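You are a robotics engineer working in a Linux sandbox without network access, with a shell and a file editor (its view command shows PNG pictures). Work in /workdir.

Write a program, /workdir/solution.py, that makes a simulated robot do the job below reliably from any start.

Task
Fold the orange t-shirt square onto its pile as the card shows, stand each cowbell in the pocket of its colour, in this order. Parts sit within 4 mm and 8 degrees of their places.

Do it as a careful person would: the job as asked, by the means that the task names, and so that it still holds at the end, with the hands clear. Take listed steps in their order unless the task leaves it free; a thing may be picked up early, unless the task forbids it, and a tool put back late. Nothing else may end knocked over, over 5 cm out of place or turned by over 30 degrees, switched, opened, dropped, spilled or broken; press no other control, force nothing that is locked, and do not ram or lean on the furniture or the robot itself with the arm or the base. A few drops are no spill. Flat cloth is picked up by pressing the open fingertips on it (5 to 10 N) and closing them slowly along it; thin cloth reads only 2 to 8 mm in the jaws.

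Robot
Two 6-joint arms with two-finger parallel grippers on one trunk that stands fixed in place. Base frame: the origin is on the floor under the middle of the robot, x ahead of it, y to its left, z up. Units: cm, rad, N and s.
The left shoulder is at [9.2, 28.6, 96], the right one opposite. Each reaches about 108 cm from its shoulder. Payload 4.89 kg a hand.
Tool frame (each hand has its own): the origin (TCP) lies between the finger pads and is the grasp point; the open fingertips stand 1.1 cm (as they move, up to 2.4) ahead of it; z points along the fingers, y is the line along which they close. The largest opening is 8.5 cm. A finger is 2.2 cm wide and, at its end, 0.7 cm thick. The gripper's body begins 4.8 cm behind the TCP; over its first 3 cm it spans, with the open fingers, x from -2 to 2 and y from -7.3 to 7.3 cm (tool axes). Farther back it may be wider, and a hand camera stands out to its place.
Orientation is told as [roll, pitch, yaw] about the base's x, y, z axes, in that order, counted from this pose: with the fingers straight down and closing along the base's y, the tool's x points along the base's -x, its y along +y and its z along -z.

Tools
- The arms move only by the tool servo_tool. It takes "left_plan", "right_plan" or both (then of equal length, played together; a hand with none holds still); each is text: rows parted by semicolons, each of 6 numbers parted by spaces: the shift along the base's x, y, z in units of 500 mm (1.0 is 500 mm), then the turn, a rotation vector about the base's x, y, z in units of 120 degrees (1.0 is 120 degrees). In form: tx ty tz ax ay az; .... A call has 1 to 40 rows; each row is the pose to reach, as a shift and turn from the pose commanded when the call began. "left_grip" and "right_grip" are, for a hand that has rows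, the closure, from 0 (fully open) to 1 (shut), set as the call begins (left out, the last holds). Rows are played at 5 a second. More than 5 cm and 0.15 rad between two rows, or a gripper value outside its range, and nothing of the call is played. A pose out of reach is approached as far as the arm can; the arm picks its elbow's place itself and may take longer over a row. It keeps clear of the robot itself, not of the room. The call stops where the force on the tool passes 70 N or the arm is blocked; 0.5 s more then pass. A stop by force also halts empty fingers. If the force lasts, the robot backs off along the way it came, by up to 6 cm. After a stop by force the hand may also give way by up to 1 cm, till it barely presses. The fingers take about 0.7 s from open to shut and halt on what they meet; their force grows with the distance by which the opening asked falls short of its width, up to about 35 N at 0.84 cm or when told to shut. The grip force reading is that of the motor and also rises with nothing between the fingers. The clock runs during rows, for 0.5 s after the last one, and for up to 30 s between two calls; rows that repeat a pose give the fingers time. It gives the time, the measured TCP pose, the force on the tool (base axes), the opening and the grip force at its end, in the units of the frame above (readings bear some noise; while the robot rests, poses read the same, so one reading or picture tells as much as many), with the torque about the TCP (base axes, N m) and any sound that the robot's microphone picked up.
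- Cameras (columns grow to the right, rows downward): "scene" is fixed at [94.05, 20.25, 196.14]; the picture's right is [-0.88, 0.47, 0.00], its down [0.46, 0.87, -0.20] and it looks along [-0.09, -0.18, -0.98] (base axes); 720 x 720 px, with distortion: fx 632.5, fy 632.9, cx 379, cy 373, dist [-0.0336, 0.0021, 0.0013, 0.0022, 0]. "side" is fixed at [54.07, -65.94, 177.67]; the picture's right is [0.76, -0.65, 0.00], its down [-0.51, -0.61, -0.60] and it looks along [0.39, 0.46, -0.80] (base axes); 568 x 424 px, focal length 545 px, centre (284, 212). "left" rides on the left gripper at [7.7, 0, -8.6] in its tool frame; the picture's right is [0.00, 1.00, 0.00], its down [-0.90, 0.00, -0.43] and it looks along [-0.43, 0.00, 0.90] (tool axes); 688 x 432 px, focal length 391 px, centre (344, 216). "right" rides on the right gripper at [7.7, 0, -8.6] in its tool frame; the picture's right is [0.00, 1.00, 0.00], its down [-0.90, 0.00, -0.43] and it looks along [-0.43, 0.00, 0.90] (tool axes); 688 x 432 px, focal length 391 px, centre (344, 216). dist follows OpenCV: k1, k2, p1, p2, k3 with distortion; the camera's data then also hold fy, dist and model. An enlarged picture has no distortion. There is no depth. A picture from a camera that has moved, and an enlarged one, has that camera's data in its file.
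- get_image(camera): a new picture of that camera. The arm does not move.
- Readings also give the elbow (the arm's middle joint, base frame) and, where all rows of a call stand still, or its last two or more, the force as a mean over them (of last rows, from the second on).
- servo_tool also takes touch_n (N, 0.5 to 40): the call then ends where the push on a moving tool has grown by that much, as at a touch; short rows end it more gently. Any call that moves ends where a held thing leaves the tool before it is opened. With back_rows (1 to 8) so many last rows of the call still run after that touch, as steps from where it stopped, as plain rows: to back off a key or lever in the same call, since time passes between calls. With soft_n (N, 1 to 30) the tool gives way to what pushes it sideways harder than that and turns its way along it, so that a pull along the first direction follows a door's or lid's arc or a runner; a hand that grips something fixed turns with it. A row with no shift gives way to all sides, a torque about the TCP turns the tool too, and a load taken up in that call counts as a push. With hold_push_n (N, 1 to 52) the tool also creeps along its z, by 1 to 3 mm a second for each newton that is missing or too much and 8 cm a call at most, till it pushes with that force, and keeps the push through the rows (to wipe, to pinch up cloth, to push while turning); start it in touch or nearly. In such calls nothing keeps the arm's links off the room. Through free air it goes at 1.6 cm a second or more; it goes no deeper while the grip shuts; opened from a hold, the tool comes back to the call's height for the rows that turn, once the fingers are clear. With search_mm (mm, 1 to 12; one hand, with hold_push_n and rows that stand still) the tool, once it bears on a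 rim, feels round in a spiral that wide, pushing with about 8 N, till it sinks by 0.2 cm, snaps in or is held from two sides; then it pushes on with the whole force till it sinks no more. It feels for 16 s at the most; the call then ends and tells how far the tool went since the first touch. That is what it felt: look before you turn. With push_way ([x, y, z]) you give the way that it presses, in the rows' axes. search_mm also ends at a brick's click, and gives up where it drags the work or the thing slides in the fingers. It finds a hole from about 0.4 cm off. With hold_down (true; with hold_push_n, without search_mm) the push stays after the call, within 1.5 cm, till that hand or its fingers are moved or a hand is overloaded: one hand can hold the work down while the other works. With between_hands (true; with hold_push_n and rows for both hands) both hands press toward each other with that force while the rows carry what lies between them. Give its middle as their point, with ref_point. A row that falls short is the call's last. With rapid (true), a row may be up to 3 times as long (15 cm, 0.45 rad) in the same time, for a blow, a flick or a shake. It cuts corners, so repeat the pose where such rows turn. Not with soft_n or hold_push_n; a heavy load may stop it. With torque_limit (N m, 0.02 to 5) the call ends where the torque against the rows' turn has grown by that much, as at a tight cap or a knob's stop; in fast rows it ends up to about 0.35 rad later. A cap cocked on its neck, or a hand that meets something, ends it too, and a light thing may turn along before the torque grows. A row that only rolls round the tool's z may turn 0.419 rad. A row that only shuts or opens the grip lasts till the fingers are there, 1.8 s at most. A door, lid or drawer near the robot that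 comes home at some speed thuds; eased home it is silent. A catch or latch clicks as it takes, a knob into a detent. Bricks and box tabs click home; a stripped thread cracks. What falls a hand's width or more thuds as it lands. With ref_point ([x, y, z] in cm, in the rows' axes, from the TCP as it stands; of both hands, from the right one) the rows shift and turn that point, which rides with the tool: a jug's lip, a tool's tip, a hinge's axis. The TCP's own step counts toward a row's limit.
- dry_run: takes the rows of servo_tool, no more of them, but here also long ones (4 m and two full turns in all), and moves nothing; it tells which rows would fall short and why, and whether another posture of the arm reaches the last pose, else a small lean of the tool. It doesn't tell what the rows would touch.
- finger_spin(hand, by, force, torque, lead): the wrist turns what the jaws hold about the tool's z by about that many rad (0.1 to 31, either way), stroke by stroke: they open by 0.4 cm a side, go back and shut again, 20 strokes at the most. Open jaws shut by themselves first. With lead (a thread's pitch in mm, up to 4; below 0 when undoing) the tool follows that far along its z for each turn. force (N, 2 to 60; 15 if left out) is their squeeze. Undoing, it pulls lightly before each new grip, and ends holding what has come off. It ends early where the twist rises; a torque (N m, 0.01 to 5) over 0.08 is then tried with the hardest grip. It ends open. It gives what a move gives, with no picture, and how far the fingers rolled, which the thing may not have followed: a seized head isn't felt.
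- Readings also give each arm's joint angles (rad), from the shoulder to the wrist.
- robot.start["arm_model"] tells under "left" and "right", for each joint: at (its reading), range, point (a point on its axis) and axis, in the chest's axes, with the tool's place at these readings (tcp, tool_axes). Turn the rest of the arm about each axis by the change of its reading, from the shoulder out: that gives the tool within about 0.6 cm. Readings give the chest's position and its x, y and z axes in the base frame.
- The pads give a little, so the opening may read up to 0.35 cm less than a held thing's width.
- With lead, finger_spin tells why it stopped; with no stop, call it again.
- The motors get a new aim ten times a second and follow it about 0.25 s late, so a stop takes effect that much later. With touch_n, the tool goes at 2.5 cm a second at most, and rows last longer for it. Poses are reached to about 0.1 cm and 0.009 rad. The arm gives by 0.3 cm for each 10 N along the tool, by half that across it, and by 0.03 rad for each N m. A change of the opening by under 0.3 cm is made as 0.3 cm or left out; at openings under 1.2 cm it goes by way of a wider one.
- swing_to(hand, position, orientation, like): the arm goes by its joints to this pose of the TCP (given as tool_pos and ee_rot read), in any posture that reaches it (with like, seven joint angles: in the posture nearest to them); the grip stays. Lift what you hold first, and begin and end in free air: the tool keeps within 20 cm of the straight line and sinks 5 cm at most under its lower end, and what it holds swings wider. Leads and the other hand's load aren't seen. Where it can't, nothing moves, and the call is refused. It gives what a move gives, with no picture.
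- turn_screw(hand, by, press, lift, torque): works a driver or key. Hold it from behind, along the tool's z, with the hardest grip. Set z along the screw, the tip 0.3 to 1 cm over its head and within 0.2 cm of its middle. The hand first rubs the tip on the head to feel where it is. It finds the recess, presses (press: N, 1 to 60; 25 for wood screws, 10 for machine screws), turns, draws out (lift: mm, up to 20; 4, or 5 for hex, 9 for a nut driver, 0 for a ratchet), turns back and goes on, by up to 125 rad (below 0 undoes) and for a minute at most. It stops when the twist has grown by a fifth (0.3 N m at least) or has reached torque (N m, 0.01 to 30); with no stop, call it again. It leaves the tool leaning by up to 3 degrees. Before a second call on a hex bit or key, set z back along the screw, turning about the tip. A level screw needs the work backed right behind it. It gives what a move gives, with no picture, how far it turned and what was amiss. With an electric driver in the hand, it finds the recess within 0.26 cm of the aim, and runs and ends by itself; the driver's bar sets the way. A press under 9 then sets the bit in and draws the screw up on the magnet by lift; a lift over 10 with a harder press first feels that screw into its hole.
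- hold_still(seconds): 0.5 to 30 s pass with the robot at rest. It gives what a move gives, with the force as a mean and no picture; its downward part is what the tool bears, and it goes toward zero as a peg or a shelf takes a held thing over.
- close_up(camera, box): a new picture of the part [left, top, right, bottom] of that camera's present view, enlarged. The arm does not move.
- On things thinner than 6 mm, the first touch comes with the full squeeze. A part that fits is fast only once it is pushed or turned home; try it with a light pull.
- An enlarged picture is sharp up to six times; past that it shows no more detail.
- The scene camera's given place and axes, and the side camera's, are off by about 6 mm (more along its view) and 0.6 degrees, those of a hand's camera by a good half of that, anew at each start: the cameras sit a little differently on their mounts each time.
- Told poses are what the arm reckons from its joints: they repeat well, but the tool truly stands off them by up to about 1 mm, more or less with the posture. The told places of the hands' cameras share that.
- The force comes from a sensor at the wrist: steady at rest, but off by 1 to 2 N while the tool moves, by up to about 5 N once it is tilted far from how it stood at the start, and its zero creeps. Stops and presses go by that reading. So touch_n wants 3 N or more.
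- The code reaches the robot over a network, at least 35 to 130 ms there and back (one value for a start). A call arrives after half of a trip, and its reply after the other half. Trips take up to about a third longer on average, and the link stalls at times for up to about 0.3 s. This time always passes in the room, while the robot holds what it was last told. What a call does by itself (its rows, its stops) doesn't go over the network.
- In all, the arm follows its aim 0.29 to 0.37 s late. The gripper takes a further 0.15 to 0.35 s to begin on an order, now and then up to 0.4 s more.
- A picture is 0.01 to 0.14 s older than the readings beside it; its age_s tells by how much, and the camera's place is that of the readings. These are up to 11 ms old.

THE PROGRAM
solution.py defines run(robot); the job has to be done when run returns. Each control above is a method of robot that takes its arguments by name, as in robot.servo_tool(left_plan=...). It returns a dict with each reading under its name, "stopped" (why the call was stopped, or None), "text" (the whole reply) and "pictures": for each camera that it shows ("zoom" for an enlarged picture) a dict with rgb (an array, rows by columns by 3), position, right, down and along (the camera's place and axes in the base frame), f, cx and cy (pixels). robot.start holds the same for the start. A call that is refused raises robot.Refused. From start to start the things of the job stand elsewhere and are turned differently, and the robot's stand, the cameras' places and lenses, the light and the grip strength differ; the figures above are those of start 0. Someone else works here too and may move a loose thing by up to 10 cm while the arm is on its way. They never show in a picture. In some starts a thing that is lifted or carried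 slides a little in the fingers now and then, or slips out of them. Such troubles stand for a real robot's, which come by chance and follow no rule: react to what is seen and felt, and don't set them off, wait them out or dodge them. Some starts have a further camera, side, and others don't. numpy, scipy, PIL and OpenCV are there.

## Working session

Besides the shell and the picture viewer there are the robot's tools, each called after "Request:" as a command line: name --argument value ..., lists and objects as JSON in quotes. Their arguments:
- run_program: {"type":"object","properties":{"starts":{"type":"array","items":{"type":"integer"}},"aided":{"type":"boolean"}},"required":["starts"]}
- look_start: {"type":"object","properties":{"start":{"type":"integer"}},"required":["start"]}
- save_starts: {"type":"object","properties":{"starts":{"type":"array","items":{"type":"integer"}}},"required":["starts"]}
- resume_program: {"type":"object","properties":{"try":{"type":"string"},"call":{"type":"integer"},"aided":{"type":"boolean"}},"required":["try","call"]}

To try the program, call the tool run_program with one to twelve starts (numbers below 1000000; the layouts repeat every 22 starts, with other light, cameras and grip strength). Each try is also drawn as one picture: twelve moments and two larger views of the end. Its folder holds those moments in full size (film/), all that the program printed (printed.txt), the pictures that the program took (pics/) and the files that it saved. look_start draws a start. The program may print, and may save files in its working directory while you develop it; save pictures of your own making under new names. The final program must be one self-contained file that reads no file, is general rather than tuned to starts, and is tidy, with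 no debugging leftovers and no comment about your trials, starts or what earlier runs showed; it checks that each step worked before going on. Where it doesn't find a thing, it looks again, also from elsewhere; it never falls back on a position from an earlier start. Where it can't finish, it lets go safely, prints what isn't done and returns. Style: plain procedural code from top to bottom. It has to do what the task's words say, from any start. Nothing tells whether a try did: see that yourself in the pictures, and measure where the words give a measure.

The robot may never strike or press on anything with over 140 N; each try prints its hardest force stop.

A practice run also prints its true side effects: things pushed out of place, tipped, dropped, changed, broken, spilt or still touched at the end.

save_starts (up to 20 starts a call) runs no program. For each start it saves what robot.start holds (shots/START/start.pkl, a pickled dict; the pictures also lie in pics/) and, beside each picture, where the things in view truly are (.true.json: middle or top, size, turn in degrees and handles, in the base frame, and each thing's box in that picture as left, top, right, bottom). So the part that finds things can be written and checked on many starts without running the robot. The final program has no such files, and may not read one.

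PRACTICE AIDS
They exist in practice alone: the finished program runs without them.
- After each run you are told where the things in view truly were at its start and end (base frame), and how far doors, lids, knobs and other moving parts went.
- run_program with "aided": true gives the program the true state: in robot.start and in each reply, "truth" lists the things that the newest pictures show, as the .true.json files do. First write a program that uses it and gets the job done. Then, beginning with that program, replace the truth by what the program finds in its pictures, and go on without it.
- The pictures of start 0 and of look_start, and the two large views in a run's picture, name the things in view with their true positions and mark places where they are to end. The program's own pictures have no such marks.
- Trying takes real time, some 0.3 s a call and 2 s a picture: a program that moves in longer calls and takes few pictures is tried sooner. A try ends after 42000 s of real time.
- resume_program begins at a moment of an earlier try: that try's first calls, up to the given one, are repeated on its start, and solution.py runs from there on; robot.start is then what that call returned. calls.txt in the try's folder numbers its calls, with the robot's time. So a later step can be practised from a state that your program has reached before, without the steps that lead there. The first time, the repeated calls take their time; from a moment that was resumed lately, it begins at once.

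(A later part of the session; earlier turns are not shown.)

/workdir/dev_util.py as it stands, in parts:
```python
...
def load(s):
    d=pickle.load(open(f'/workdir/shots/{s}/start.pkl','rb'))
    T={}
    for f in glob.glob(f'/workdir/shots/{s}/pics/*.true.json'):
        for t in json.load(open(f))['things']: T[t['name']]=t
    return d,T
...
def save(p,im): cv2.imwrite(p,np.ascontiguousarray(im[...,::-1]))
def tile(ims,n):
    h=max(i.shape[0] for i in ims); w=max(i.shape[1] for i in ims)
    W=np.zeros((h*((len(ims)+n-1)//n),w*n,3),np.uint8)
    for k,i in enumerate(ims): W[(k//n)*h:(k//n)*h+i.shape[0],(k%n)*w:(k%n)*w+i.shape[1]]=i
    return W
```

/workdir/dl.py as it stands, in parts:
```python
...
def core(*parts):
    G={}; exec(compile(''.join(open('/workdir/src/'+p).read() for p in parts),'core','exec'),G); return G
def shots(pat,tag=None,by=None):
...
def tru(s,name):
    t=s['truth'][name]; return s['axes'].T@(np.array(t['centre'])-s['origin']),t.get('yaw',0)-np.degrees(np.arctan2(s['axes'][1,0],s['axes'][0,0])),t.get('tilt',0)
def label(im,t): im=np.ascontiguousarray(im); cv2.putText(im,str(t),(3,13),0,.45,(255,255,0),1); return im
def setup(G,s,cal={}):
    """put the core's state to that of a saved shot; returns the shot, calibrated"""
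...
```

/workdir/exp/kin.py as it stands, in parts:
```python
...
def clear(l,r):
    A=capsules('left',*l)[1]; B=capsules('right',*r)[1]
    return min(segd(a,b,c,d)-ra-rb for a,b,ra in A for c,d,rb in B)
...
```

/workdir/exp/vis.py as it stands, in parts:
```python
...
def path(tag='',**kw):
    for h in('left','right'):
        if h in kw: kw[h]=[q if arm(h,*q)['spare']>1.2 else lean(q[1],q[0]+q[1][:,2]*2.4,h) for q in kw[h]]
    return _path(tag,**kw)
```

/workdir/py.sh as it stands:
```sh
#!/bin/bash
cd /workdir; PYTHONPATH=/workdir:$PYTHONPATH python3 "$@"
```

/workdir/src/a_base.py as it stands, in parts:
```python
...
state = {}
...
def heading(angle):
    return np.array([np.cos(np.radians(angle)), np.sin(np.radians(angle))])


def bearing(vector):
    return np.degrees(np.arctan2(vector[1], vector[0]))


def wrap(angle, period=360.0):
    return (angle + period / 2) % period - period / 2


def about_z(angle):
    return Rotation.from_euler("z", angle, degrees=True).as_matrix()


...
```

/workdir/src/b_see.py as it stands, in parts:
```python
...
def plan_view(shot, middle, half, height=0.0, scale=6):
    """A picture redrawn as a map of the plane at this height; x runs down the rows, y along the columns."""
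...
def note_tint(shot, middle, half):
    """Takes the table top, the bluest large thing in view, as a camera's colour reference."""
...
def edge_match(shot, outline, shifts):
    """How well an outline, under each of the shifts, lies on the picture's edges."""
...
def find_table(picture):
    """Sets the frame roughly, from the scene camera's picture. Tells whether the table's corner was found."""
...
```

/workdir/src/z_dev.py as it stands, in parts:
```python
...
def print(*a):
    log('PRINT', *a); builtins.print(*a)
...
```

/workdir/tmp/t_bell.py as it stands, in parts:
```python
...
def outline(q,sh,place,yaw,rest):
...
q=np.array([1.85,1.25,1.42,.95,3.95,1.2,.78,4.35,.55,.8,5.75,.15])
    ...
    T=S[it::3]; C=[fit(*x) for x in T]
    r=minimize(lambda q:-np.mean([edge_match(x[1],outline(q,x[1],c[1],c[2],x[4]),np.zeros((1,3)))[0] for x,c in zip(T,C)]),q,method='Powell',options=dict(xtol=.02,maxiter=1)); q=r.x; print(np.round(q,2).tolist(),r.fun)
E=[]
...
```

```bash
cd /workdir; cat exp/e7.py; cat mock.py; cat lg.py; cat dev_util.py
```

```text
def tl(yaw,fwd,inw=0,toward=0): return ori(0,fwd,0)@R0.T@ori(yaw,inw,toward)
def W(h): return S['r'][h+'_gripper_width']
def offhand(h): return [back(h,4,2),back(h,4,8)]
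def look(name,c,z=74.4,half=30,off=offhand,ry=0):
    path('look',left=off('left')+[(np.array([c[0]-8,c[1],112.]),ori(0,-5))],right=off('right')+[(np.array([52,-50,102.]),ori(ry))],left_grip=0,right_grip=0)
    if MOCK: return None
    P=sil(pic('left'),c,z,half,name); sh(); return P
def edge(P,axis,sign,lo,hi):
    o=1-axis; T=np.arange(lo,hi,1.); V=[sign*np.max(sign*P[np.abs(P[:,o]-t)<.3,axis]) for t in T]
    return np.poly1d(np.polyfit(T,V,1))
def run(robot):
    init(robot); k=(which()//22)%12; y0=-2; xe=54; print('variant',k)
    try: body(robot,k,y0,xe)
    except Exception:
        import traceback; print(traceback.format_exc())
def up(h): return [(S[h][0]+UP*2,S[h][1])]
def pileview(name,z):
    move(right=(np.array([64,-38,108.]),ori(0,-10)),right_grip=0,tag='pv'); P=sil(pic('right'),(68,-39),z,18,name); sh(); print([(t['centre'],t['yaw']) for t in S['truth'] if 'folded' in t['name']] if not MOCK else '')
    return P
def rect(P):
    (cx,cy),(a,b),ang=cv2.minAreaRect(P.astype(np.float32)); q=(ang+45)%90-45
    if abs(q-ang)%180>45: a,b=b,a
    return np.array([cx,cy]),q,a,b
def dv(a): return np.array([np.cos(np.radians(a)),np.sin(np.radians(a))])
def Rx(t): return Rot.from_euler('x',t,degrees=True).as_matrix()
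def pinch2(w,z,**A):
    path('over',**{h:[at(p,z[h]+9,R,w[h])] for h,(p,R) in A.items()},**{h+'_grip':G(w[h]) for h in A})
    path('down',step=3,hold=1,**{h:[at(p,z[h]+1.5,R,w[h]),at(p,z[h]-0.1,R,w[h])] for h,(p,R) in A.items()})
    for h in A: pic(h)
    move(n=4,tag='shut',**{h:at(p,z[h]-0.15,R) for h,(p,R) in A.items()},**{h+'_grip':1 for h in A})
    for h in A: pic(h)
def body(robot,k,y0,xe):
    P=pileview('pile',77.3); pc,ang,a,b=rect(P); print('pile',pc,a,b,ang)
    if MOCK: pc=np.array([68,-38.]); ang=9
    shift_bell('red',(91,42))
    stage1(y0,xe)
    C,N=oc()
    if MOCK: C=np.array([[57.7,14,],[57.4,-17],[78,-23],[76,19]]); N=np.array([86.4,-2])
    ws=4.5; w=3.5; sl=15
    ps=N+[-2.4-(sl-13.2)*0.6-1.6,sl]; ss=sl-ws/2+1.3
    ph=C[0]+[-0.6,0.0]+[1.8,-(w/2-1)]; sh_=16.25-(w-1)+1.3
    Rh=ori(0,33,0); Rs=ori(0,12,0); T=45
    path('over',left=[at(ph,83,Rh,w)],right=[at(ps,83,Rs,ws)],left_grip=G(w),right_grip=G(ws))
    path('down',step=3,hold=1,left=[at(ph,75.7,Rh,w),at(ph,74.2,Rh,w)],right=[at(ps,75.7,Rs,ws),at(ps,74.0,Rs,ws)])
    pic('right')
    move(n=4,tag='shut',left=at(ph,74.15,Rh),right=at(ps,73.95,Rs),left_grip=1,right_grip=1)
    for again in range(2):
        if MOCK or W('right')>=.1: break
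        print('EMPTY'); pic('right'); ws=5.5; ps=ps+[-.5,0]; ss-=.5
        move(right=at(ps,78,Rs,ws),right_grip=G(ws),hold=2); path('down',step=3,hold=1,right=[at(ps,75.7,Rs,ws),at(ps,74.0,Rs,ws)]); move(n=4,tag='shut',right=at(ps,73.95,Rs),right_grip=1)
    def two(x,z,half,fwd,dx=0,dz=0): return at((x,y0+2+half),z,tl(-90,fwd)),at((x+dx,y0+2-half),z+dz,tl(-90,fwd))
    m=(ph+ps)/2
    L=[(at(ph,84,Rh),at(ps,84,Rs))]
    for f,z,half in((0.25,97,15),(0.6,110,16.5),(1,118,17)):
        a=np.radians(180-90*f); c=m*(1-f)+np.array([72,y0+2])*f; u=np.array([np.cos(a),np.sin(a)])
        L.append((at(c+half*u,z,ori(-90*f,25*(1-f),0)),at(c-half*u,z,ori(-90*f,20*(1-f),45))))
    if go(L,'lift2',step=4.2)['stopped']: return
    go([two(72,118,22,0)],'stretch',touch_n=3); half=(tip('left')[1]-tip('right')[1])/2-0.5
    if MOCK: half=20
    print('half',half)
    xc=65.4; dx=sh_-ss; xl=xc-sh_
    if go([two(88,117,half,55,dx),two(89,108.5,half,55,dx),two(72,91,half,T,dx),two(xl+4,78,half,T,dx),two(xl,75.3,half,T,dx)],'lay2',step=4)['stopped']: return
    def fold(f,hgt):
        out=[]
        for s in(sh_,ss):
            r=s-9; out.append((xc-9-r*np.cos(f*np.pi),75+hgt*r*np.sin(f*np.pi)+0.3*f))
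        return two(out[0][0],out[0][1],half,T-(T+40)*f,out[1][0]-out[0][0],out[1][1]-out[0][1])
    go([fold(f,0.7) for f in(.25,.5,.75,1)],'fold1',step=2,hold=1)
    release(3.0)
    P=look('fold1',(70,y0))
    if MOCK: P=sil(load_pic('048_zoom.png'),(70,y0))
    # far fold
    yh,yc=P[:,1].max(),P[:,1].min(); near=edge(P,0,-1,yc+9,yh-3); far=edge(P,0,1,yc+24,yh-5)
    neck=P[P[:,1]<yc+1.2,0]; xn=(neck.max()+neck.min())/2
    hem=edge(P,1,1,near(yh)+2,far(yh)-2); xh=far(yh); sv=P[P[:,0]>P[:,0].max()-.4].mean(0)
    print('near',near.c,'far',far.c,'hem',hem.c,'yc',yc,'neck',xn,neck.max()-neck.min(),'sleeve',sv)
    crease=lambda y:near(y)+17.9
    w=3.5; msl='xxsxyxxsxyxs'[k]
    ph=np.array([xh+1-w/2,hem(xh)-1.3]); Rh=ori(-90); th=45; es=sv[0]; ws=w
    if msl=='x': ps=sv+[1-w/2,0]; Rs=ori(90); ts=45
    elif msl=='y': ps=sv+[-1.4,0]; Rs=ori(20,22,20); ts=20; es=sv[0]-4
    else:
        x=near(yc)+9+15; ps=np.array([x,P[np.abs(P[:,0]-x)<.3,1].min()+2]); ws=4.5; es=x+ws/2-.5; Rs=ori(90); ts=45
    pinch2(dict(left=w,right=ws),dict(left=74.2,right=74.15),left=(ph,Rh),right=(ps,Rs))
    def fold2(f,hgt):
        out=[]
        for p,R,e,t in((ph,Rh,xh,th),(ps,Rs,es,ts)):
            x1=2*crease(p[1])-e+1.9; r=(p[0]-x1)/2
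            out.append(at((x1+r+r*np.cos(f*np.pi),p[1]),74.5+hgt*r*np.sin(f*np.pi)+0.9*f,tl(0,t*f)@R0.T@R))
        return tuple(out)
    if go([fold2(f,0.7) for f in(.15,.3,.5,.7,.85,1)],'fold2',step=3,hold=1)['stopped']: return
    release(3.0)
    P=look('fold2',(66,y0),74.6)
    if MOCK: P=sil(load_pic('064_zoom.png'),(70,y0))
    # collar over to the hem
    yh,yc=P[:,1].max(),P[:,1].min(); near=edge(P,0,-1,yc+9,yh-3); far=edge(P,0,1,yc+16,yh-3); mid=(near+far)/2
    hem=edge(P,1,1,near(yh)+2,far(yh)-2); yh=hem(mid(yh)); L=yh-yc
    print('strip',near.c,far.c,'L',L,'width',far(yh)-near(yh),far(yc)-near(yc))
    H=[11,14][k%2]; w=[3.8,4.5][(k//2)%2]; d=[6.8,7.3][(k//4)%2]; t0=7
    e=lambda x:P[np.abs(P[:,0]-x)<1.1,1].min()
    xm=mid(yc); pl=np.array([xm+d,e(xm+d)-.7+w/2]); pr=np.array([xm-d,e(xm-d)-.7+w/2])
    Rl=Rx(t0)@ori(0,10,0); Rr=Rx(t0)@ori(0,38,0)
    def arc(p,R,f,t):
        y1=yh-(p[1]+w/2-yc); y=p[1]+(y1-p[1])*f; z=74.4+2*f+H*np.sin(np.pi*f)**.8
        return at((p[0]+mid(y)-mid(p[1]),y),z,Rx(-t*min(1,2*f))@R)
    Fs=(.04,.12,.25,.5,.75,.88,.96,.9999)
    move(left=(np.array([74,-5,97.]),ori(0,10,0)),right=(np.array([54,-35,97.]),ori(0,38,0)))
    pinch2(dict(left=w,right=w),dict(left=74.45,right=74.55),left=(pl,Rl),right=(pr,Rr))
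    if path('fold3',step=3,hold=1,left=[arc(pl,Rl,f,42) for f in Fs],right=[arc(pr,Rr,f,27) for f in Fs])['stopped']: return
    pic('left'); pic('right')
    release(3.0)
    path('off',left=offhand('left')+[(np.array([70,30,100.]),ori(0))],right=offhand('right')+[(np.array([52,5,95.]),ori(0,30))])
    path('off',right=[(np.array([55,-30,100.]),ori(0))])
    P=look('fold3',(66,10),75,20,up)
    c,a0,l1,w1=rect(P) if not MOCK else (np.array([65.5,10]),0,18.5,21.5)
    print('packet',c,a0,l1,w1); wd=l1
    mode=['hold5','hold10','pos','cage','spin6','lift5.5','lift7','arc','hold3','cage','spin3','lift6'][k]
    turn=ang-90-a0; c2=np.array([max(pc[0],68),c[1]-6]); u=dv(ang); v=dv(ang+90); Fs=np.linspace(0,1,7)[1:]
    if mode[:3] in('hol','pos'):
        def two2(f,z):
            a=a0+140+turn*f; m=c+(c2-c)*f
            return at(m+8.2*dv(a),z,ori(-45+turn*f,12,a+180)),at(m-8.2*dv(a),z,ori(135+turn*f,12,a))
        move(left=(np.array([58,25,97.]),ori(-45)),right=(np.array([68,-15,97.]),ori(135)),left_grip=1,right_grip=1)
        go([two2(0,84),two2(0,76.3 if mode!='pos' else 74.9)],'on',step=3,hold=1)
        if mode=='pos': go([two2(f,74.9) for f in Fs],'rot',step=1.5,hold=1)
        else:
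            n=float(mode[4:]); play({h:[S[h]]*6 for h in SIDE},'press',hold_push_n=n); sync(); z=(tip('left')[2]+tip('right')[2])/2; print('press z',tip('left'),tip('right'))
            go([two2(f,z) for f in Fs],'rot',step=1.5,hold=1,hold_push_n=n); sync()
    if mode=='cage':
        def two2(f,z,out=0):
            a=a0+turn*f; m=c+(c2-c)*f; r=wd/2+1.3+out
            return at(m-r*dv(a),z+.3,ori(a,15,a),8.5),at(m+r*dv(a),z,ori(a+172,5,a),8.5)
        move(left=(np.array([54,25,97.]),ori(0)),right=(np.array([72,-15,97.]),ori(150)))
        go([two2(0,84,1),two2(0,74.3,1),two2(0,74.3,-.3)],'on',step=3,hold=1); pic('left'); pic('right')
        go([two2(f,74.3,-.3) for f in Fs]+[two2(1,74.3,1)],'rot',step=1.5,hold=1)
    if mode[:4]=='spin':
        one=lambda f,z:at(c+(c2-c)*f,z,ori(a0+90+turn*f),8.5); n=float(mode[4:])
        move(left=(np.array([56,42,100.]),ori(0)),right=(np.array([62,-5,97.]),ori(90)))
        path('on',step=3,hold=1,right=[one(0,84),one(0,76.3)]); play({'right':[S['right']]*6},'press',hold_push_n=n); sync(); z=S['right'][0][2]-1.1; print('press z',z)
        path('rot',step=1.5,hold=1,right=[one(f,z) for f in Fs],hold_push_n=n); sync()
    Rt=lambda t,y=ang:ori(y,t,y+90)
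    if mode[:3] in('lif','arc'):
        w=5.5 if mode=='arc' else float(mode[4:]); t=10 if mode=='lift6' else 0
        n1=dv(a0); p=c+n1*(wd/2+.8-w/2); y=a0+90
        move(left=(np.array([56,42,100.]),ori(0)),right=(np.array([66,-5,97.]),ori(90)))
        pinch2(dict(right=w),dict(right=74.6+t*.03),right=(p,Rt(t,y)))
        q=pc-v*(9.2-1.8)
        if mode=='arc':
            path('drag',step=2.5,hold=1,right=[at(p,76.5,Rt(0,y)),at(p-n1*1.5,82,Rt(15,y)),at(p-n1*2-v*4,86,Rt(25,y-25)),at(p-n1*3-v*12,86,Rt(35,y+turn*.7)),at(pc+v*24,86,Rt(40)),at(pc+v*9,86,Rt(45))]); snap('mid',pc+v*9,22,78)
        else:
            hang=wd-2.5; T=lambda f:(p-n1*9)*(1-f)+(pc+v*9)*f
            path('lift',step=2.5,hold=1,right=[at(p,76.5,Rt(t,y)),at(p-n1*2,83,Rt(5,y)),at(p-n1*6,74+hang,Rt(0,y)),at(T(0),80+hang,Rt(0,y))]); zoom('side',[*T(0),88],18)
            path('carry',step=3,hold=2,right=[at(T(.5),81+hang,Rt(0,y+turn*.7)),at(T(1),80.5+hang,Rt(0))]); zoom('side',[*T(1),88],18)
            path('lay',step=2,right=[at(pc+v*8,78.5+hang*.9,Rt(10)),at(pc+v*3,78.5+hang*.6,Rt(30))])
        path('drag',step=2,hold=1,right=[at(q+v*5,83.5,Rt(45)),at(q+v*1,80.5,Rt(45)),at(q,79.6,Rt(45))])
    else:
        path('off',left=[(S['left'][0]+UP*9,S['left'][1])],right=[(S['right'][0]+UP*9,S['right'][1])],step=3)
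        path('off',left=[(S['left'][0]+[0,8,8],ori(-60))],right=[(np.array([64,-35,100.]),ori(45))])
        P=look('turned',c2,75,20,up)
        c1,a1,l1,w1=rect(P) if not MOCK else (c2,ang,22,18); print('turned',c1,a1,l1,w1,'want',c2,ang)
        u1=dv(a1); v1=dv(a1+90); w={0:5.5,1:4.5,2:5.5,3:6.5,4:5.5,8:5,9:5.5,10:4.5}[k]; t={0:0,1:0,2:10,3:10,4:20,8:10,9:0,10:15}[k]; Hh=[9,6][k%2]
        p=c1-v1*(w1/2+.8-w/2); move(left=(np.array([52,30,100.]),ori(0)))
        pinch2(dict(right=w),dict(right=74.5+t*.04),right=(p,Rt(t,a1)))
        q=pc-v*(9.2-1.8)
        path('drag',step=2.5,hold=1,right=[at(p+v1*.3,76.5,Rt(t,a1)),at(p+v1*.8,74+Hh*.8,Rt(20,a1)),at(p-v*3,74+Hh,Rt(35)),at(pc+v*14,75.5+Hh,Rt(45)),at(pc+v*9,76.5+Hh,Rt(45))]); snap('mid',pc+v*9,22,78)
        path('drag',step=2,hold=1,right=[at(q+v*5,78+Hh*.5,Rt(45)),at(q+v*1,80.5,Rt(45)),at(q,79.6,Rt(45))])
    pic('right'); snap('held',pc,18,79)
    play({'right':[(S['right'][0]+UP*.1*(i+1),S['right'][1]) for i in range(3)]},'open',right_grip=G(3.0))
    path('off',step=2.5,right=[(S['right'][0]-np.array([*v,0])*4+UP*1,S['right'][1]),(S['right'][0]-np.array([*v,0])*6+UP*10,S['right'][1])])
    print('top',rect(pileview('top',79))); move(right=S['right'][0]+[0,-16,-4]); pic('right'); zoom('side',[*pc,79],16)
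    # nudge tests
    R=ori(ang+90)
    if k%3==0:
        path('nudge',step=1,right=[at(pc,86,R,8.5),at(pc,80,R,8.5),at(pc-v*2,80,R,8.5),at(pc-v*2,86,R,8.5)],right_grip=0)
    elif k%3==1:
        path('nudge',step=1.5,right=[at(pc+v*13,88,R,8.5),at(pc+v*13,78.6,R,8.5),at(pc+v*8.3,78.6,R,8.5),at(pc+v*13,78.6,R,8.5),at(pc+v*13,88,R,8.5)],right_grip=0)
    else:
        R=ori(ang)
        for s_ in(-8,-3,2,7):
            q=pc+u*s_; path('pat',step=3,right=[at(q,85,R,8.5),at(q,79.0,R,8.5),at(q,79.0,R,8.5),at(q,85,R,8.5)])
    print('patted',rect(pileview('patted',79))); zoom('side',[*pc,79],16)
def load_pic(n):
    p='/workdir/runs/006_start5/pics/'+n; c=json.load(open(p.replace('.png','.json'))); c['rgb']=cv2.imread(p)[...,::-1].copy(); return c
import sys,os,pickle,numpy as np
from scipy.spatial.transform import Rotation as Rot
from dev_util import load
R0=np.diag([-1.,1,-1]); UP=np.array([0,0,1.])
K={'np':np,'S':{},'play':None}; exec(open('/workdir/exp/kin.py').read().split('def audit')[0],K)
class Mock:
    class Refused(Exception): pass
    def __init__(s,k,verbose=False):
        d,T=load(k); s.start=d; d['truth']=list(T.values()); s.t=0; s.issues=[]; s.n=0; s.T=T
        s.P={h:(np.array(d[h+'_tool_pos']),np.eye(3)) for h in('left','right')}; s.w={'left':8.5,'right':8.5}
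    def rep(s,**k):
        r=dict(s.start); r['text']=''; r['time']=round(s.t,1); r.pop('truth'); r['stopped']=None; s.n+=1
        for h in s.P: r[h+'_tool_pos']=list(s.P[h][0]); r[h+'_ee_rot']=list(Rot.from_matrix(s.P[h][1]).as_euler('xyz')); r[h+'_gripper_width']=s.w[h]
        r.update(k); return r
    def servo_tool(s,**k):
        Q={}; n=0
        for h in s.P:
            if h+'_plan' not in k: continue
            rows=np.array([[float(x) for x in r.split()] for r in k[h+'_plan'].split(';')]); assert len(rows)<=40 and n in(0,len(rows)); n=len(rows)
            p,R=s.P[h]; Q[h]=[(p+r[:3]*50,Rot.from_rotvec(r[3:]*np.radians(120)).as_matrix()@R) for r in rows]
            for a,b in zip([s.P[h]]+Q[h],Q[h]): assert np.linalg.norm(a[0]-b[0])<=5.0 and Rot.from_matrix(a[1]@b[1].T).magnitude()<=0.15,(np.linalg.norm(a[0]-b[0]),Rot.from_matrix(a[1]@b[1].T).magnitude())
            if h+'_grip' in k: s.w[h]=max(0.3,8.5*(1-k[h+'_grip']))
        A={h:[(p,R@R0) for p,R in Q.get(h,[s.P[h]]*n)] for h in s.P}; out=[]
        for h in Q:
            C=[K['capsules'](h,*q) for q in A[h]]; sp=min(c[0]['spare'] for c in C); q6=max(abs(c[0]['q6']) for c in C); low=min(min(a[2],b[2])-r for _,c in C for a,b,r in c[:8]+c[9:])-74
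            if sp<0.4: out.append('%s spare %.1f'%(h,sp))
            if q6>3.0: out.append('%s q6 %.2f'%(h,q6))
            if low<0.8: out.append('%s low %.1f'%(h,low))
            if min(c[0]['sn'] for c in C)<.4: out.append(h+' singular')
            near=min(np.hypot(*q[0][:2]) for q in A[h])
            if near<33: out.append('%s trunk %.0f'%(h,near))
            s.P[h]=Q[h][-1]
        cl=min(K['clear'](l,r) for l,r in zip(A['left'],A['right']))
        if cl<2.5: out.append('clear %.1f'%cl)
        if out:
            f=sys._getframe(2); names=[]
            while f and len(names)<4:
                if f.f_code.co_name not in('call','play','move','wrapped'): names.append('%s:%d'%(f.f_code.co_name,f.f_lineno))
                f=f.f_back
            s.issues.append('%03d %s %s'%(s.n+1,'<'.join(names),out))
        s.t+=n*.2+.6
        return s.rep()
    def get_image(s,camera):
        c=dict(s.start['pictures'][camera])
        if camera in s.P:
            p,R=s.P[camera]; R=R@R0; c.update(position=p+R@[7.7,0,-8.6],right=R@[0,1.,0],down=R@[-.903,0,-.43],along=R@[-.43,0,.903])
        return s.rep(pictures={camera:c})
    def close_up(s,camera,box): return s.rep(pictures={'zoom':s.start['pictures'][camera]})
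    def hold_still(s,seconds): s.t+=seconds; return s.rep()
if __name__=='__main__':
    for k in map(int,sys.argv[1:]):
        os.environ['MOCK']='1'; d=f'/workdir/tmp/mock_start{k}'; os.makedirs(d,exist_ok=True); os.chdir(d)
        if os.path.exists('log.txt'): os.remove('log.txt')
        G={}; exec(compile(open('/workdir/solution.py').read(),'/workdir/solution.py','exec'),G); m=Mock(k); G['run'](m); print('== start',k,'time %.0f'%m.t,'calls',m.n)
        for i in m.issues: print('   ',i)
        t=open('log.txt').read()
        if 'Traceback' in t: print(t[t.index('Traceback'):][-900:])
import sys,re
pat=sys.argv[1]
for f in sys.argv[2:]:
    print('==',f)
    for l in open(f+'/log.txt'):
        if re.search(pat,l):
            l=l.replace('stop=None','').replace(' []','').replace(', ',',').rstrip()
            print(l[:230])
import json,pickle,glob,numpy as np,cv2
def load(s):
    d=pickle.load(open(f'/workdir/shots/{s}/start.pkl','rb'))
    T={}
    for f in glob.glob(f'/workdir/shots/{s}/pics/*.true.json'):
        for t in json.load(open(f))['things']: T[t['name']]=t
    return d,T
def project(cam,P):
    P=np.asarray(P,float); q=P-np.asarray(cam['position'])
    z=q@np.asarray(cam['along']); z=np.where(z>1e-3,z,np.nan)
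    x=q@np.asarray(cam['right'])/z; y=q@np.asarray(cam['down'])/z
    if cam.get('dist') is not None:
        k1,k2,p1,p2,k3=cam['dist']; r2=x*x+y*y; g=1+k1*r2+k2*r2*r2+k3*r2**3
        x,y=x*g+2*p1*x*y+p2*(r2+2*x*x),y*g+p1*(r2+2*y*y)+2*p2*x*y
    return np.stack([cam['f']*x+cam['cx'],cam.get('fy',cam['f'])*y+cam['cy']],-1)
def ortho(cam,z=74,x0=20,x1=150,y0=-120,y1=90,res=3):
    xs=x1-(np.arange(int((x1-x0)*res))+.5)/res; ys=y1-(np.arange(int((y1-y0)*res))+.5)/res
    X,Y=np.meshgrid(xs,ys,indexing='ij')
    uv=np.nan_to_num(project(cam,np.stack([X,Y,np.full_like(X,z)],-1)),nan=-10).astype(np.float32)-0.5
    return cv2.remap(cam['rgb'],uv[...,0],uv[...,1],cv2.INTER_LINEAR)
def loadpic(p):
    c=json.load(open(p.replace('.png','.json'))); c['rgb']=cv2.imread(p)[...,::-1].copy(); return c
def save(p,im): cv2.imwrite(p,np.ascontiguousarray(im[...,::-1]))
def tile(ims,n):
    h=max(i.shape[0] for i in ims); w=max(i.shape[1] for i in ims)
    W=np.zeros((h*((len(ims)+n-1)//n),w*n,3),np.uint8)
    for k,i in enumerate(ims): W[(k//n)*h:(k//n)*h+i.shape[0],(k%n)*w:(k%n)*w+i.shape[1]]=i
    return W
```

```bash
cd /workdir; python3 - <<'E'
s=open('tmp/t_bell.py').read()
a=s.index("    r=minimize("); b=s.index("E=[]")
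s=s[:a]+'''    def cost(q): return np.mean([edge_match(x[1],outline(q,x[1],c[1],c[2],x[4]),np.zeros((1,3)))[0] for x,c in zip(T,C)])
    best=cost(q); print('start',best)
    for d in (.1,.04):
        for i in range(len(q)):
            for sg in (1,-1):
                while True:
                    q2=q.copy(); q2[i]+=sg*d*(.5 if i in(11,) else 1)
                    if q2[i]<.04: break
                    c2=cost(q2)
                    if c2>best: best,q=c2,q2
                    else: break
    print(np.round(q,2).tolist(),best)
'''+s[b:]
open('tmp/t_bell.py','w').write(s)
E
nproc; time ./py.sh tmp/t_bell.py
```

```text
2
start 0.5756796962651575
[1.81, 1.25, 1.42, 0.99, 4.01, 1.24, 0.88, 4.39, 0.59, 0.84, 5.75, 0.15] 0.6035116027957731
start 0.6389654083347898
[1.81, 1.25, 1.42, 0.99, 4.01, 1.24, 0.88, 4.39, 0.59, 0.88, 5.79, 0.15] 0.6415525069062633
1103 bell red standing [0.01 0.07 5.35 0.68 0.26] 0.19
bell silver 12 [ 0.03 -0.01  1.1   0.56  0.22] [0.09 0.07 1.02 0.04 0.02] 0.45
bell gold 12 [ 0.02  0.03 -0.65  0.73  0.28] [0.08 0.05 1.43 0.03 0.01] 0.67
bell red 12 [0.02 0.04 1.45 0.7  0.3 ] [0.09 0.05 1.86 0.03 0.02] 0.63
bell green 12 [0.02 0.02 0.11 0.6  0.28] [0.07 0.09 1.4  0.03 0.04] 0.52
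bell blue 12 [ 0.02  0.03 -0.34  0.62  0.27] [0.08 0.05 1.8  0.04 0.04] 0.54
hover silver 12 [ 0.03 -0.02  0.6   0.56  0.41] [0.08 0.07 1.36 0.03 0.03] 0.52
hover gold 12 [0.03 0.01 0.31 0.7  0.47] [0.05 0.06 1.21 0.02 0.02] 0.66
hover red 12 [-0.01  0.02  0.01  0.65  0.45] [0.05 0.07 1.84 0.02 0.02] 0.62
hover green 12 [ 0.03 -0.02 -0.95  0.59  0.41] [0.05 0.07 1.42 0.03 0.03] 0.54
hover blue 12 [0.01 0.   0.13 0.58 0.39] [0.05 0.05 1.52 0.02 0.02] 0.53
lying silver 18 [ 0.03  0.03 -9.51  0.62  0.38] [7.000e-02 8.000e-02 8.824e+01 4.000e-02 4.000e-02] 0.56
lying gold 4 [ 0.000e+00  2.000e-02 -4.405e+01  7.600e-01  4.100e-01] [7.000e-02 8.000e-02 4.515e+01 4.000e-02 6.000e-02] 0.69
lying red 2 [ 1.00e-02  2.00e-02 -8.95e+01  7.60e-01  4.10e-01] [0.01 0.01 0.   0.   0.  ] 0.76
lying green 6 [ 0.07  0.04 -0.25  0.65  0.38] [4.000e-02 5.000e-02 8.948e+01 1.000e-02 3.000e-02] 0.64
lying blue 4 [-0.05  0.05 44.92  0.65  0.38] [4.000e-02 4.000e-02 7.781e+01 0.000e+00 2.000e-02] 0.65
real	0m39.766s
user	0m40.193s
sys	0m1.048s
```

```bash
cd /workdir; cat > tmp/t_sv.py <<'E'
from dl import *
G=core('a_base.py','b_see.py'); globals().update(G)
ims=[]
for s in shots('012_*',tag='survey'):
    if s['tag']!='survey' or s['start'] not in(1100,1104,1111,1113,1118,1121): continue
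    sh=setup(G,s)
    if sh['camera']=='right': continue
    if sh['camera']=='scene': note_tint(sh,(35,-60),(33,58))
    v=plan_view(sh,(32,-45),(40,52),height=2,scale=5)
    ims.append(label(v['rgb'][::-1,::-1],'%d %s'%(s['start'],sh['camera'])))
save('tmp/a.jpg',tile(ims,4))
E
./py.sh tmp/t_sv.py; python3 - <<'E'
import sys; sys.path.insert(0,'/workdir')
from dev_util import *
exec(open('/workdir/src/a_base.py').read()+open('/workdir/src/b_see.py').read())
for k in range(22):
    d,T=load(k); state.clear(); state.update(reply=d,tint={},mount={}); find_table(d['pictures']['scene'])
    f=lambda n:np.round(state['axes'].T@(np.array(T[n]['centre'])-state['origin']))[:2].astype(int).tolist() if n in T else None
    a=bearing(state['axes'][:,0])
    pile=[n for n in T if 'folded' in n]
    print(k,'Ls',np.round(state['shoulder']['left'][:2]).astype(int).tolist(),'heap',f('orange t-shirt'),'pile',f(pile[0]) if pile else None,int(wrap(T[pile[0]]['yaw']-a+90)) if pile else None,'board',f('prize board'),int(wrap(T['prize board']['yaw']-a+90,180)),*[f(c+' cowbell') for c in('gold','silver','red','green','blue')],[n for n in T if 'cowbell' not in n and 'shirt' not in n and 'board' not in n])
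E
```

```text
0 Ls [-57, -7] heap [24, -62] pile None None board [14, -21] -78 [16, -46] [24, -29] [4, -32] [3, -20] [26, -3] []
1 Ls [-47, 2] heap [25, -59] pile [19, -91] -7 board [17, -22] -89 [9, -16] [15, -4] [32, -25] [7, -28] [9, -39] []
2 Ls [-56, 4] heap [21, -65] pile [15, -94] -1 board [14, -28] -86 [24, -24] [4, -51] [19, -8] [3, -7] [10, -4] []
3 Ls [1, 38] heap [24, -61] pile None None board [23, -22] -76 [12, -24] [11, -18] [21, -41] [22, -4] [7, -38] []
4 Ls [-62, -1] heap [14, -61] pile None None board [15, -20] -90 [5, -24] [6, -10] [7, -15] [29, -32] [12, -48] []
5 Ls [-47, -17] heap [21, -62] pile None None board [10, -19] -89 [2, -15] [22, -32] [17, -47] [3, -23] [29, -29] []
6 Ls [-47, -8] heap [16, -62] pile None None board [34, -24] 71 [5, -23] [20, -5] [22, -37] [14, -15] [10, -34] []
7 Ls [-51, -1] heap [17, -56] pile None None board [13, -18] 89 [35, -18] [26, -20] [21, -34] [4, -5] [9, -45] []
8 Ls [-46, 4] heap [13, -57] pile [21, -88] -32 board [32, -33] 87 [12, -25] [14, -8] [15, -32] [7, -13] [14, -2] []
9 Ls [-61, -1] heap [15, -59] pile None None board [18, -15] -86 [12, -41] [8, -18] [10, -34] [22, -46] [28, -29] []
10 Ls [-47, 14] heap [23, -64] pile [18, -88] -23 board [33, -36] -65 [6, -36] [17, -27] [14, -38] [13, -15] [5, -5] []
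11 Ls [-46, 3] heap [21, -67] pile [16, -103] -9 board [18, -28] 16 [11, -10] [18, -13] [9, -44] [4, -14] [3, -45] []
12 Ls [-47, 12] heap [14, -58] pile [21, -94] -21 board [25, -33] -78 [9, -15] [27, -8] [14, -37] [9, -2] [16, -13] []
13 Ls [8, 31] heap [24, -68] pile None None board [20, -17] 4 [18, -43] [14, -7] [30, -27] [7, -27] [25, -47] []
14 Ls [-19, -4] heap [20, -66] pile None None board [15, -21] -90 [2, -34] [28, -21] [12, -45] [5, -19] [20, -44] []
15 Ls [-48, 2] heap [16, -71] pile None None board [14, -19] -89 [4, -20] [4, -6] [5, -42] [32, -23] [4, -13] []
16 Ls [46, 68] heap [14, -65] pile None None board [33, -23] -83 [10, -43] [9, -19] [18, -39] [24, -9] [16, -25] []
17 Ls [0, 38] heap [13, -67] pile None None board [13, -15] -89 [9, -39] [25, -14] [3, -33] [23, -37] [5, -15] []
18 Ls [-52, 8] heap [22, -69] pile [19, -93] 0 board [34, -19] 67 [20, -8] [12, -7] [20, -42] [18, -32] [7, -20] []
19 Ls [-62, 9] heap [16, -55] pile None None board [18, -26] 87 [24, -4] [6, -6] [6, -36] [8, -14] [4, -29] []
20 Ls [-56, 3] heap [20, -62] pile [22, -89] -5 board [17, -21] -88 [6, -20] [19, -46] [29, -15] [7, -8] [9, -39] []
21 Ls [-50, 8] heap [15, -68] pile None None board [24, -28] 57 [7, -46] [17, -5] [6, -17] [9, -26] [20, -11] []
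```

View /workdir/tmp/a.jpg

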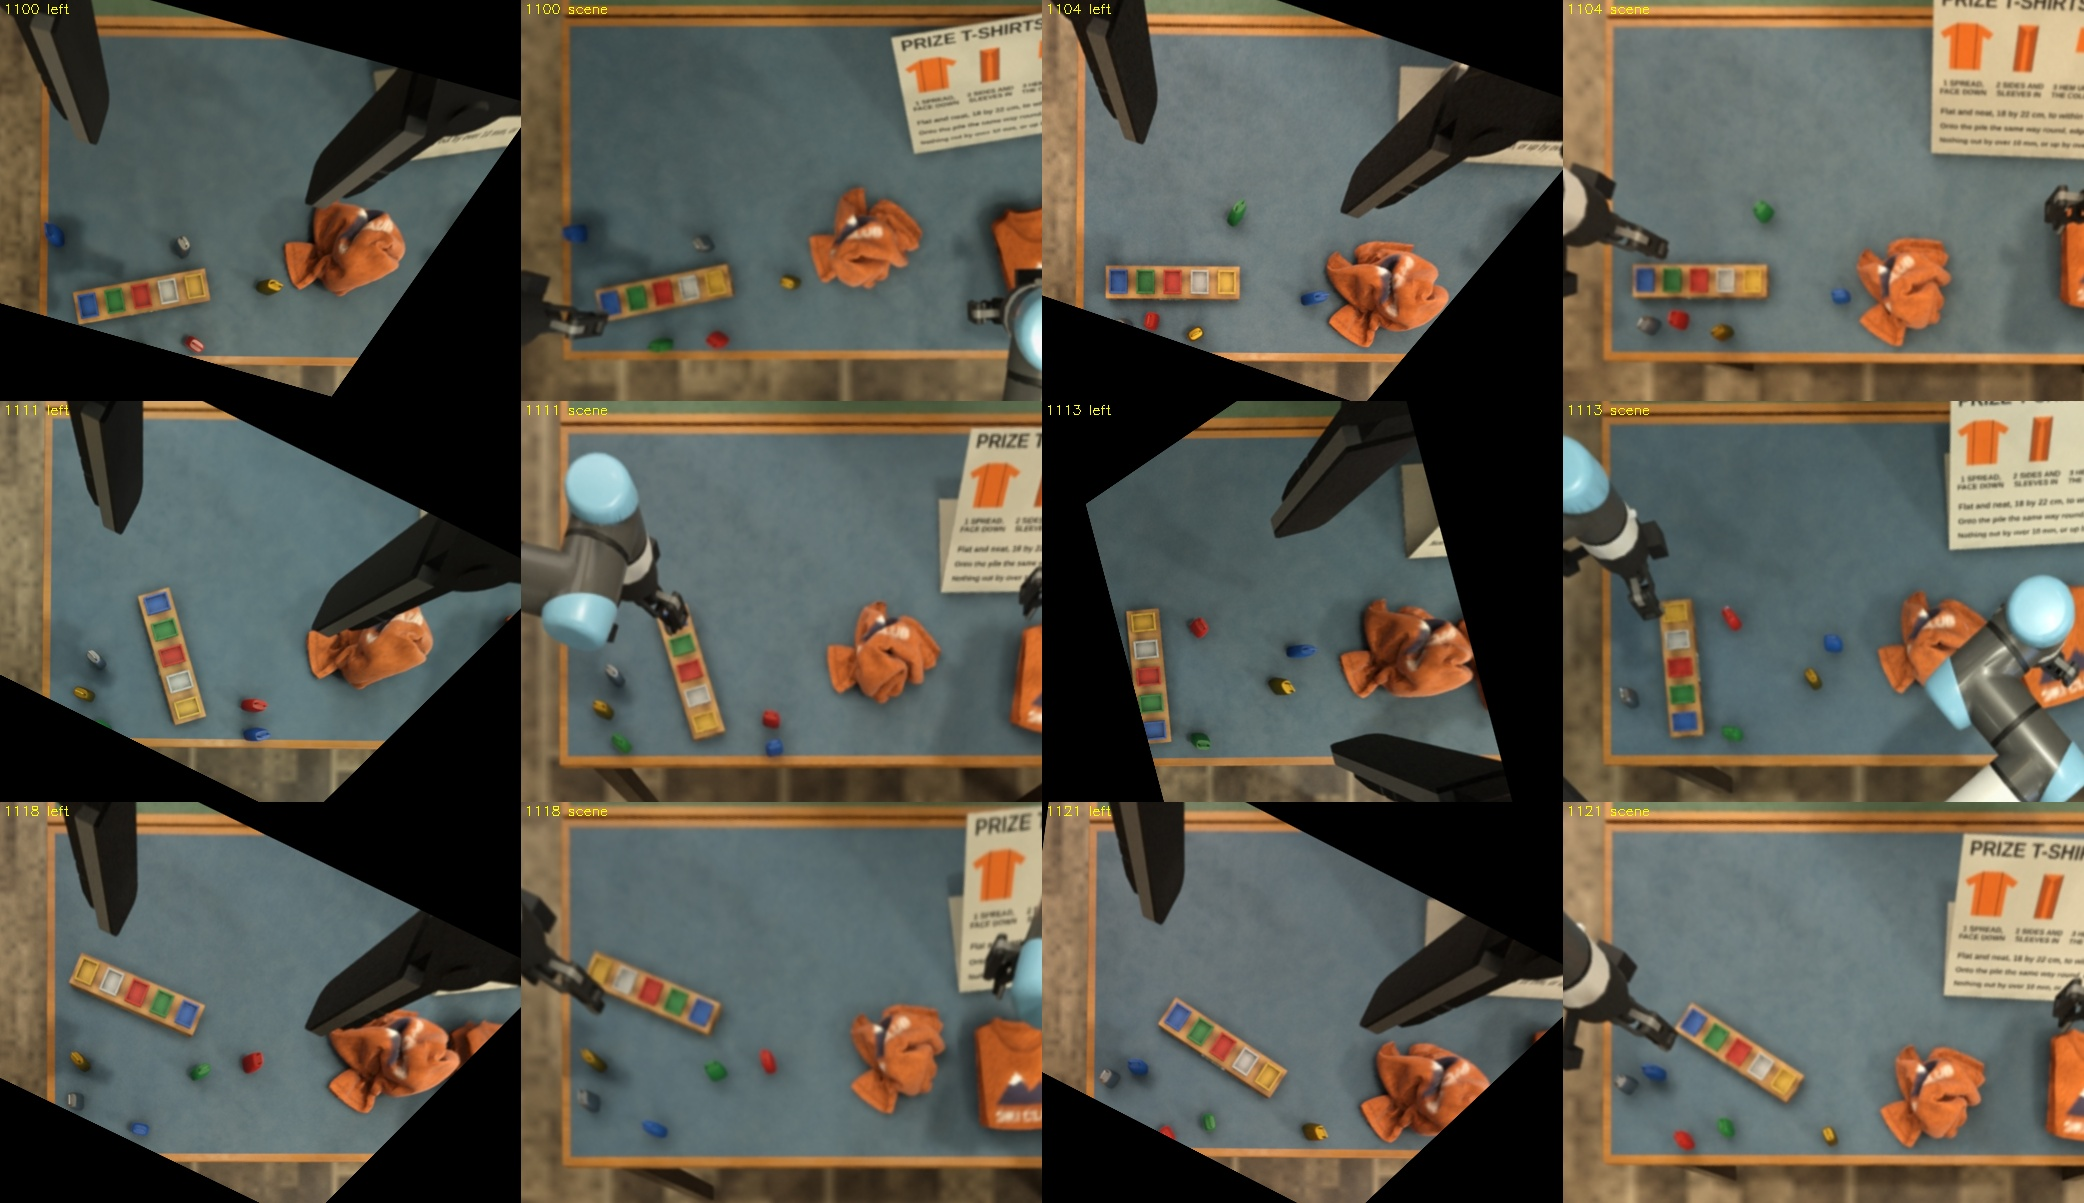

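```bash
cd /workdir; cat exp/kin.py; cat > tmp/t_heap.py <<'E'
from dl import *
G=core('a_base.py','b_see.py'); globals().update(G)
ims=[]
def pinches(s):
    oc=np.array(s['truth']['orange t-shirt']['own_corners'])[:,:2]
    a,b=np.array([88.3,-21.7]),np.array([87.4,-3.0]); th=bearing(oc[3]-oc[2])-bearing(b-a); M=about_z(th)[:2,:2]
    F=lambda p:(s['axes'].T@(np.array([*(M@(np.array(p)-a)+oc[2]),74])-s['origin']))[:2]
    return F((85.3,-4.2)),F((89.6,-23.4)),th-bearing(s['axes'][:,0])
if __name__=='__main__':
  for s in shots('012_*',tag='heap'):
    sh=setup(G,s); c=tru(s,'orange t-shirt')[0][:2]; pl,pr,th=pinches(s)
    v=plan_view(sh,c,17,height=0.5,scale=14); o=v['rgb'].copy()
    for p,y in((pl,th-90),(pr,th+52)):
        for sg in(-1,1):
            q=(p+sg*2.5*heading(y+90)-v['places'][0,0])*14; cv2.circle(o,(int(q[1]),int(q[0])),5,(0,255,0),-1)
    ims.append(label(o[::-1,::-1],'%d th %d slant %d'%(s['start'],th,np.degrees(np.arctan2(np.linalg.norm(sh['position'][:2]-c),sh['position'][2])))))
  save('tmp/a.jpg',tile(ims,4))
E
./py.sh tmp/t_heap.py
```

```text
BASE={'left':np.array([6.,42,96]),'right':np.array([6.,-42,96])}
SIDE={'left':1.,'right':-1.}
UP=np.array([0,0,1.])
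def arm(h,p,R):
    s=SIDE[h]; z=R[:,2]; W=p-24.2*z; d=W-BASE[h]; rho=np.hypot(d[0],d[1])
    phi=np.arctan2(d[1],d[0])+s*np.arcsin(min(1,13.4/rho))
    u=np.array([np.cos(phi),np.sin(phi),0]); v=np.array([-u[1],u[0],0])
    a=np.cross(z,v); sn=np.linalg.norm(a); a/=sn
    W2=W-10*a; e=W2-BASE[h]; eu,ez=e@u,e[2]; D=np.hypot(eu,ez)
    c=np.clip((42.5**2+D*D-39.2**2)/(2*42.5*D),-1,1); el=np.arctan2(ez,eu)+np.arccos(c)
    E=BASE[h]+42.5*(np.cos(el)*u+np.sin(el)*UP)
    q6=np.arctan2(-R[:,1]@a,-R[:,0]@a)
    W1=W2+s*12.7*v
    return dict(spare=81.65-D,q6=q6,sn=sn,W=W,W2=W2,W1=W1,E=E-s*.7*v,Eu=E-s*13.8*v,Sh=BASE[h]-s*13.8*v,phi=phi,v=v,a=a)
def capsules(h,p,R,w=0):
    k=arm(h,p,R); z=R[:,2]; cam=p+R@[7.7,0,-9.5]; y=R[:,1]*(w/2+.5)
    return k,[(k['Sh'],k['Eu'],5.8),(k['Eu'],k['E'],6),(k['E'],k['W1'],4.3),(k['W1'],k['W2'],4.6),(k['W2'],k['W'],4.6),(k['W']-5*z,p-13*z,4.4),(p-13*z,p-8*z,4.4),(p-5*z-y,p-5*z+y,2.4),(p-2*z,p+1.2*z,1.2),(cam,cam,2.8)]
def segd(a,b,c,d):
    t=np.linspace(0,1,12)[:,None]; P=a+(b-a)*t; e=d-c; u=np.clip((P-c)@e/max(e@e,1e-9),0,1)[:,None]
    return np.linalg.norm(P-c-u*e,axis=1).min()
def clear(l,r):
    A=capsules('left',*l)[1]; B=capsules('right',*r)[1]
    return min(segd(a,b,c,d)-ra-rb for a,b,ra in A for c,d,rb in B)
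def audit(plans):
    n=len(next(iter(plans.values()))); P={h:plans.get(h,[S[h]]*n) for h in SIDE}; out=''
    for h in plans:
        K=[capsules(h,*q) for q in P[h]]
        out+=' %s: spare %.1f q6 %.1f..%.1f sn %.2f low %.1f'%(h[0],min(k['spare'] for k,c in K),min(k['q6'] for k,c in K),max(k['q6'] for k,c in K),min(k['sn'] for k,c in K),min(min(a[2],b[2])-r for k,c in K for a,b,r in c[:8]+c[9:])-74)
    return out+' clear %.1f'%min(clear(l,r) for l,r in zip(P['left'],P['right']))
_play=play
def play(plans,tag='',**kw):
    if os.environ.get('MOCK'): print('  AUDIT',tag,len(next(iter(plans.values()))),audit(plans))
    return _play(plans,tag,**kw)
```

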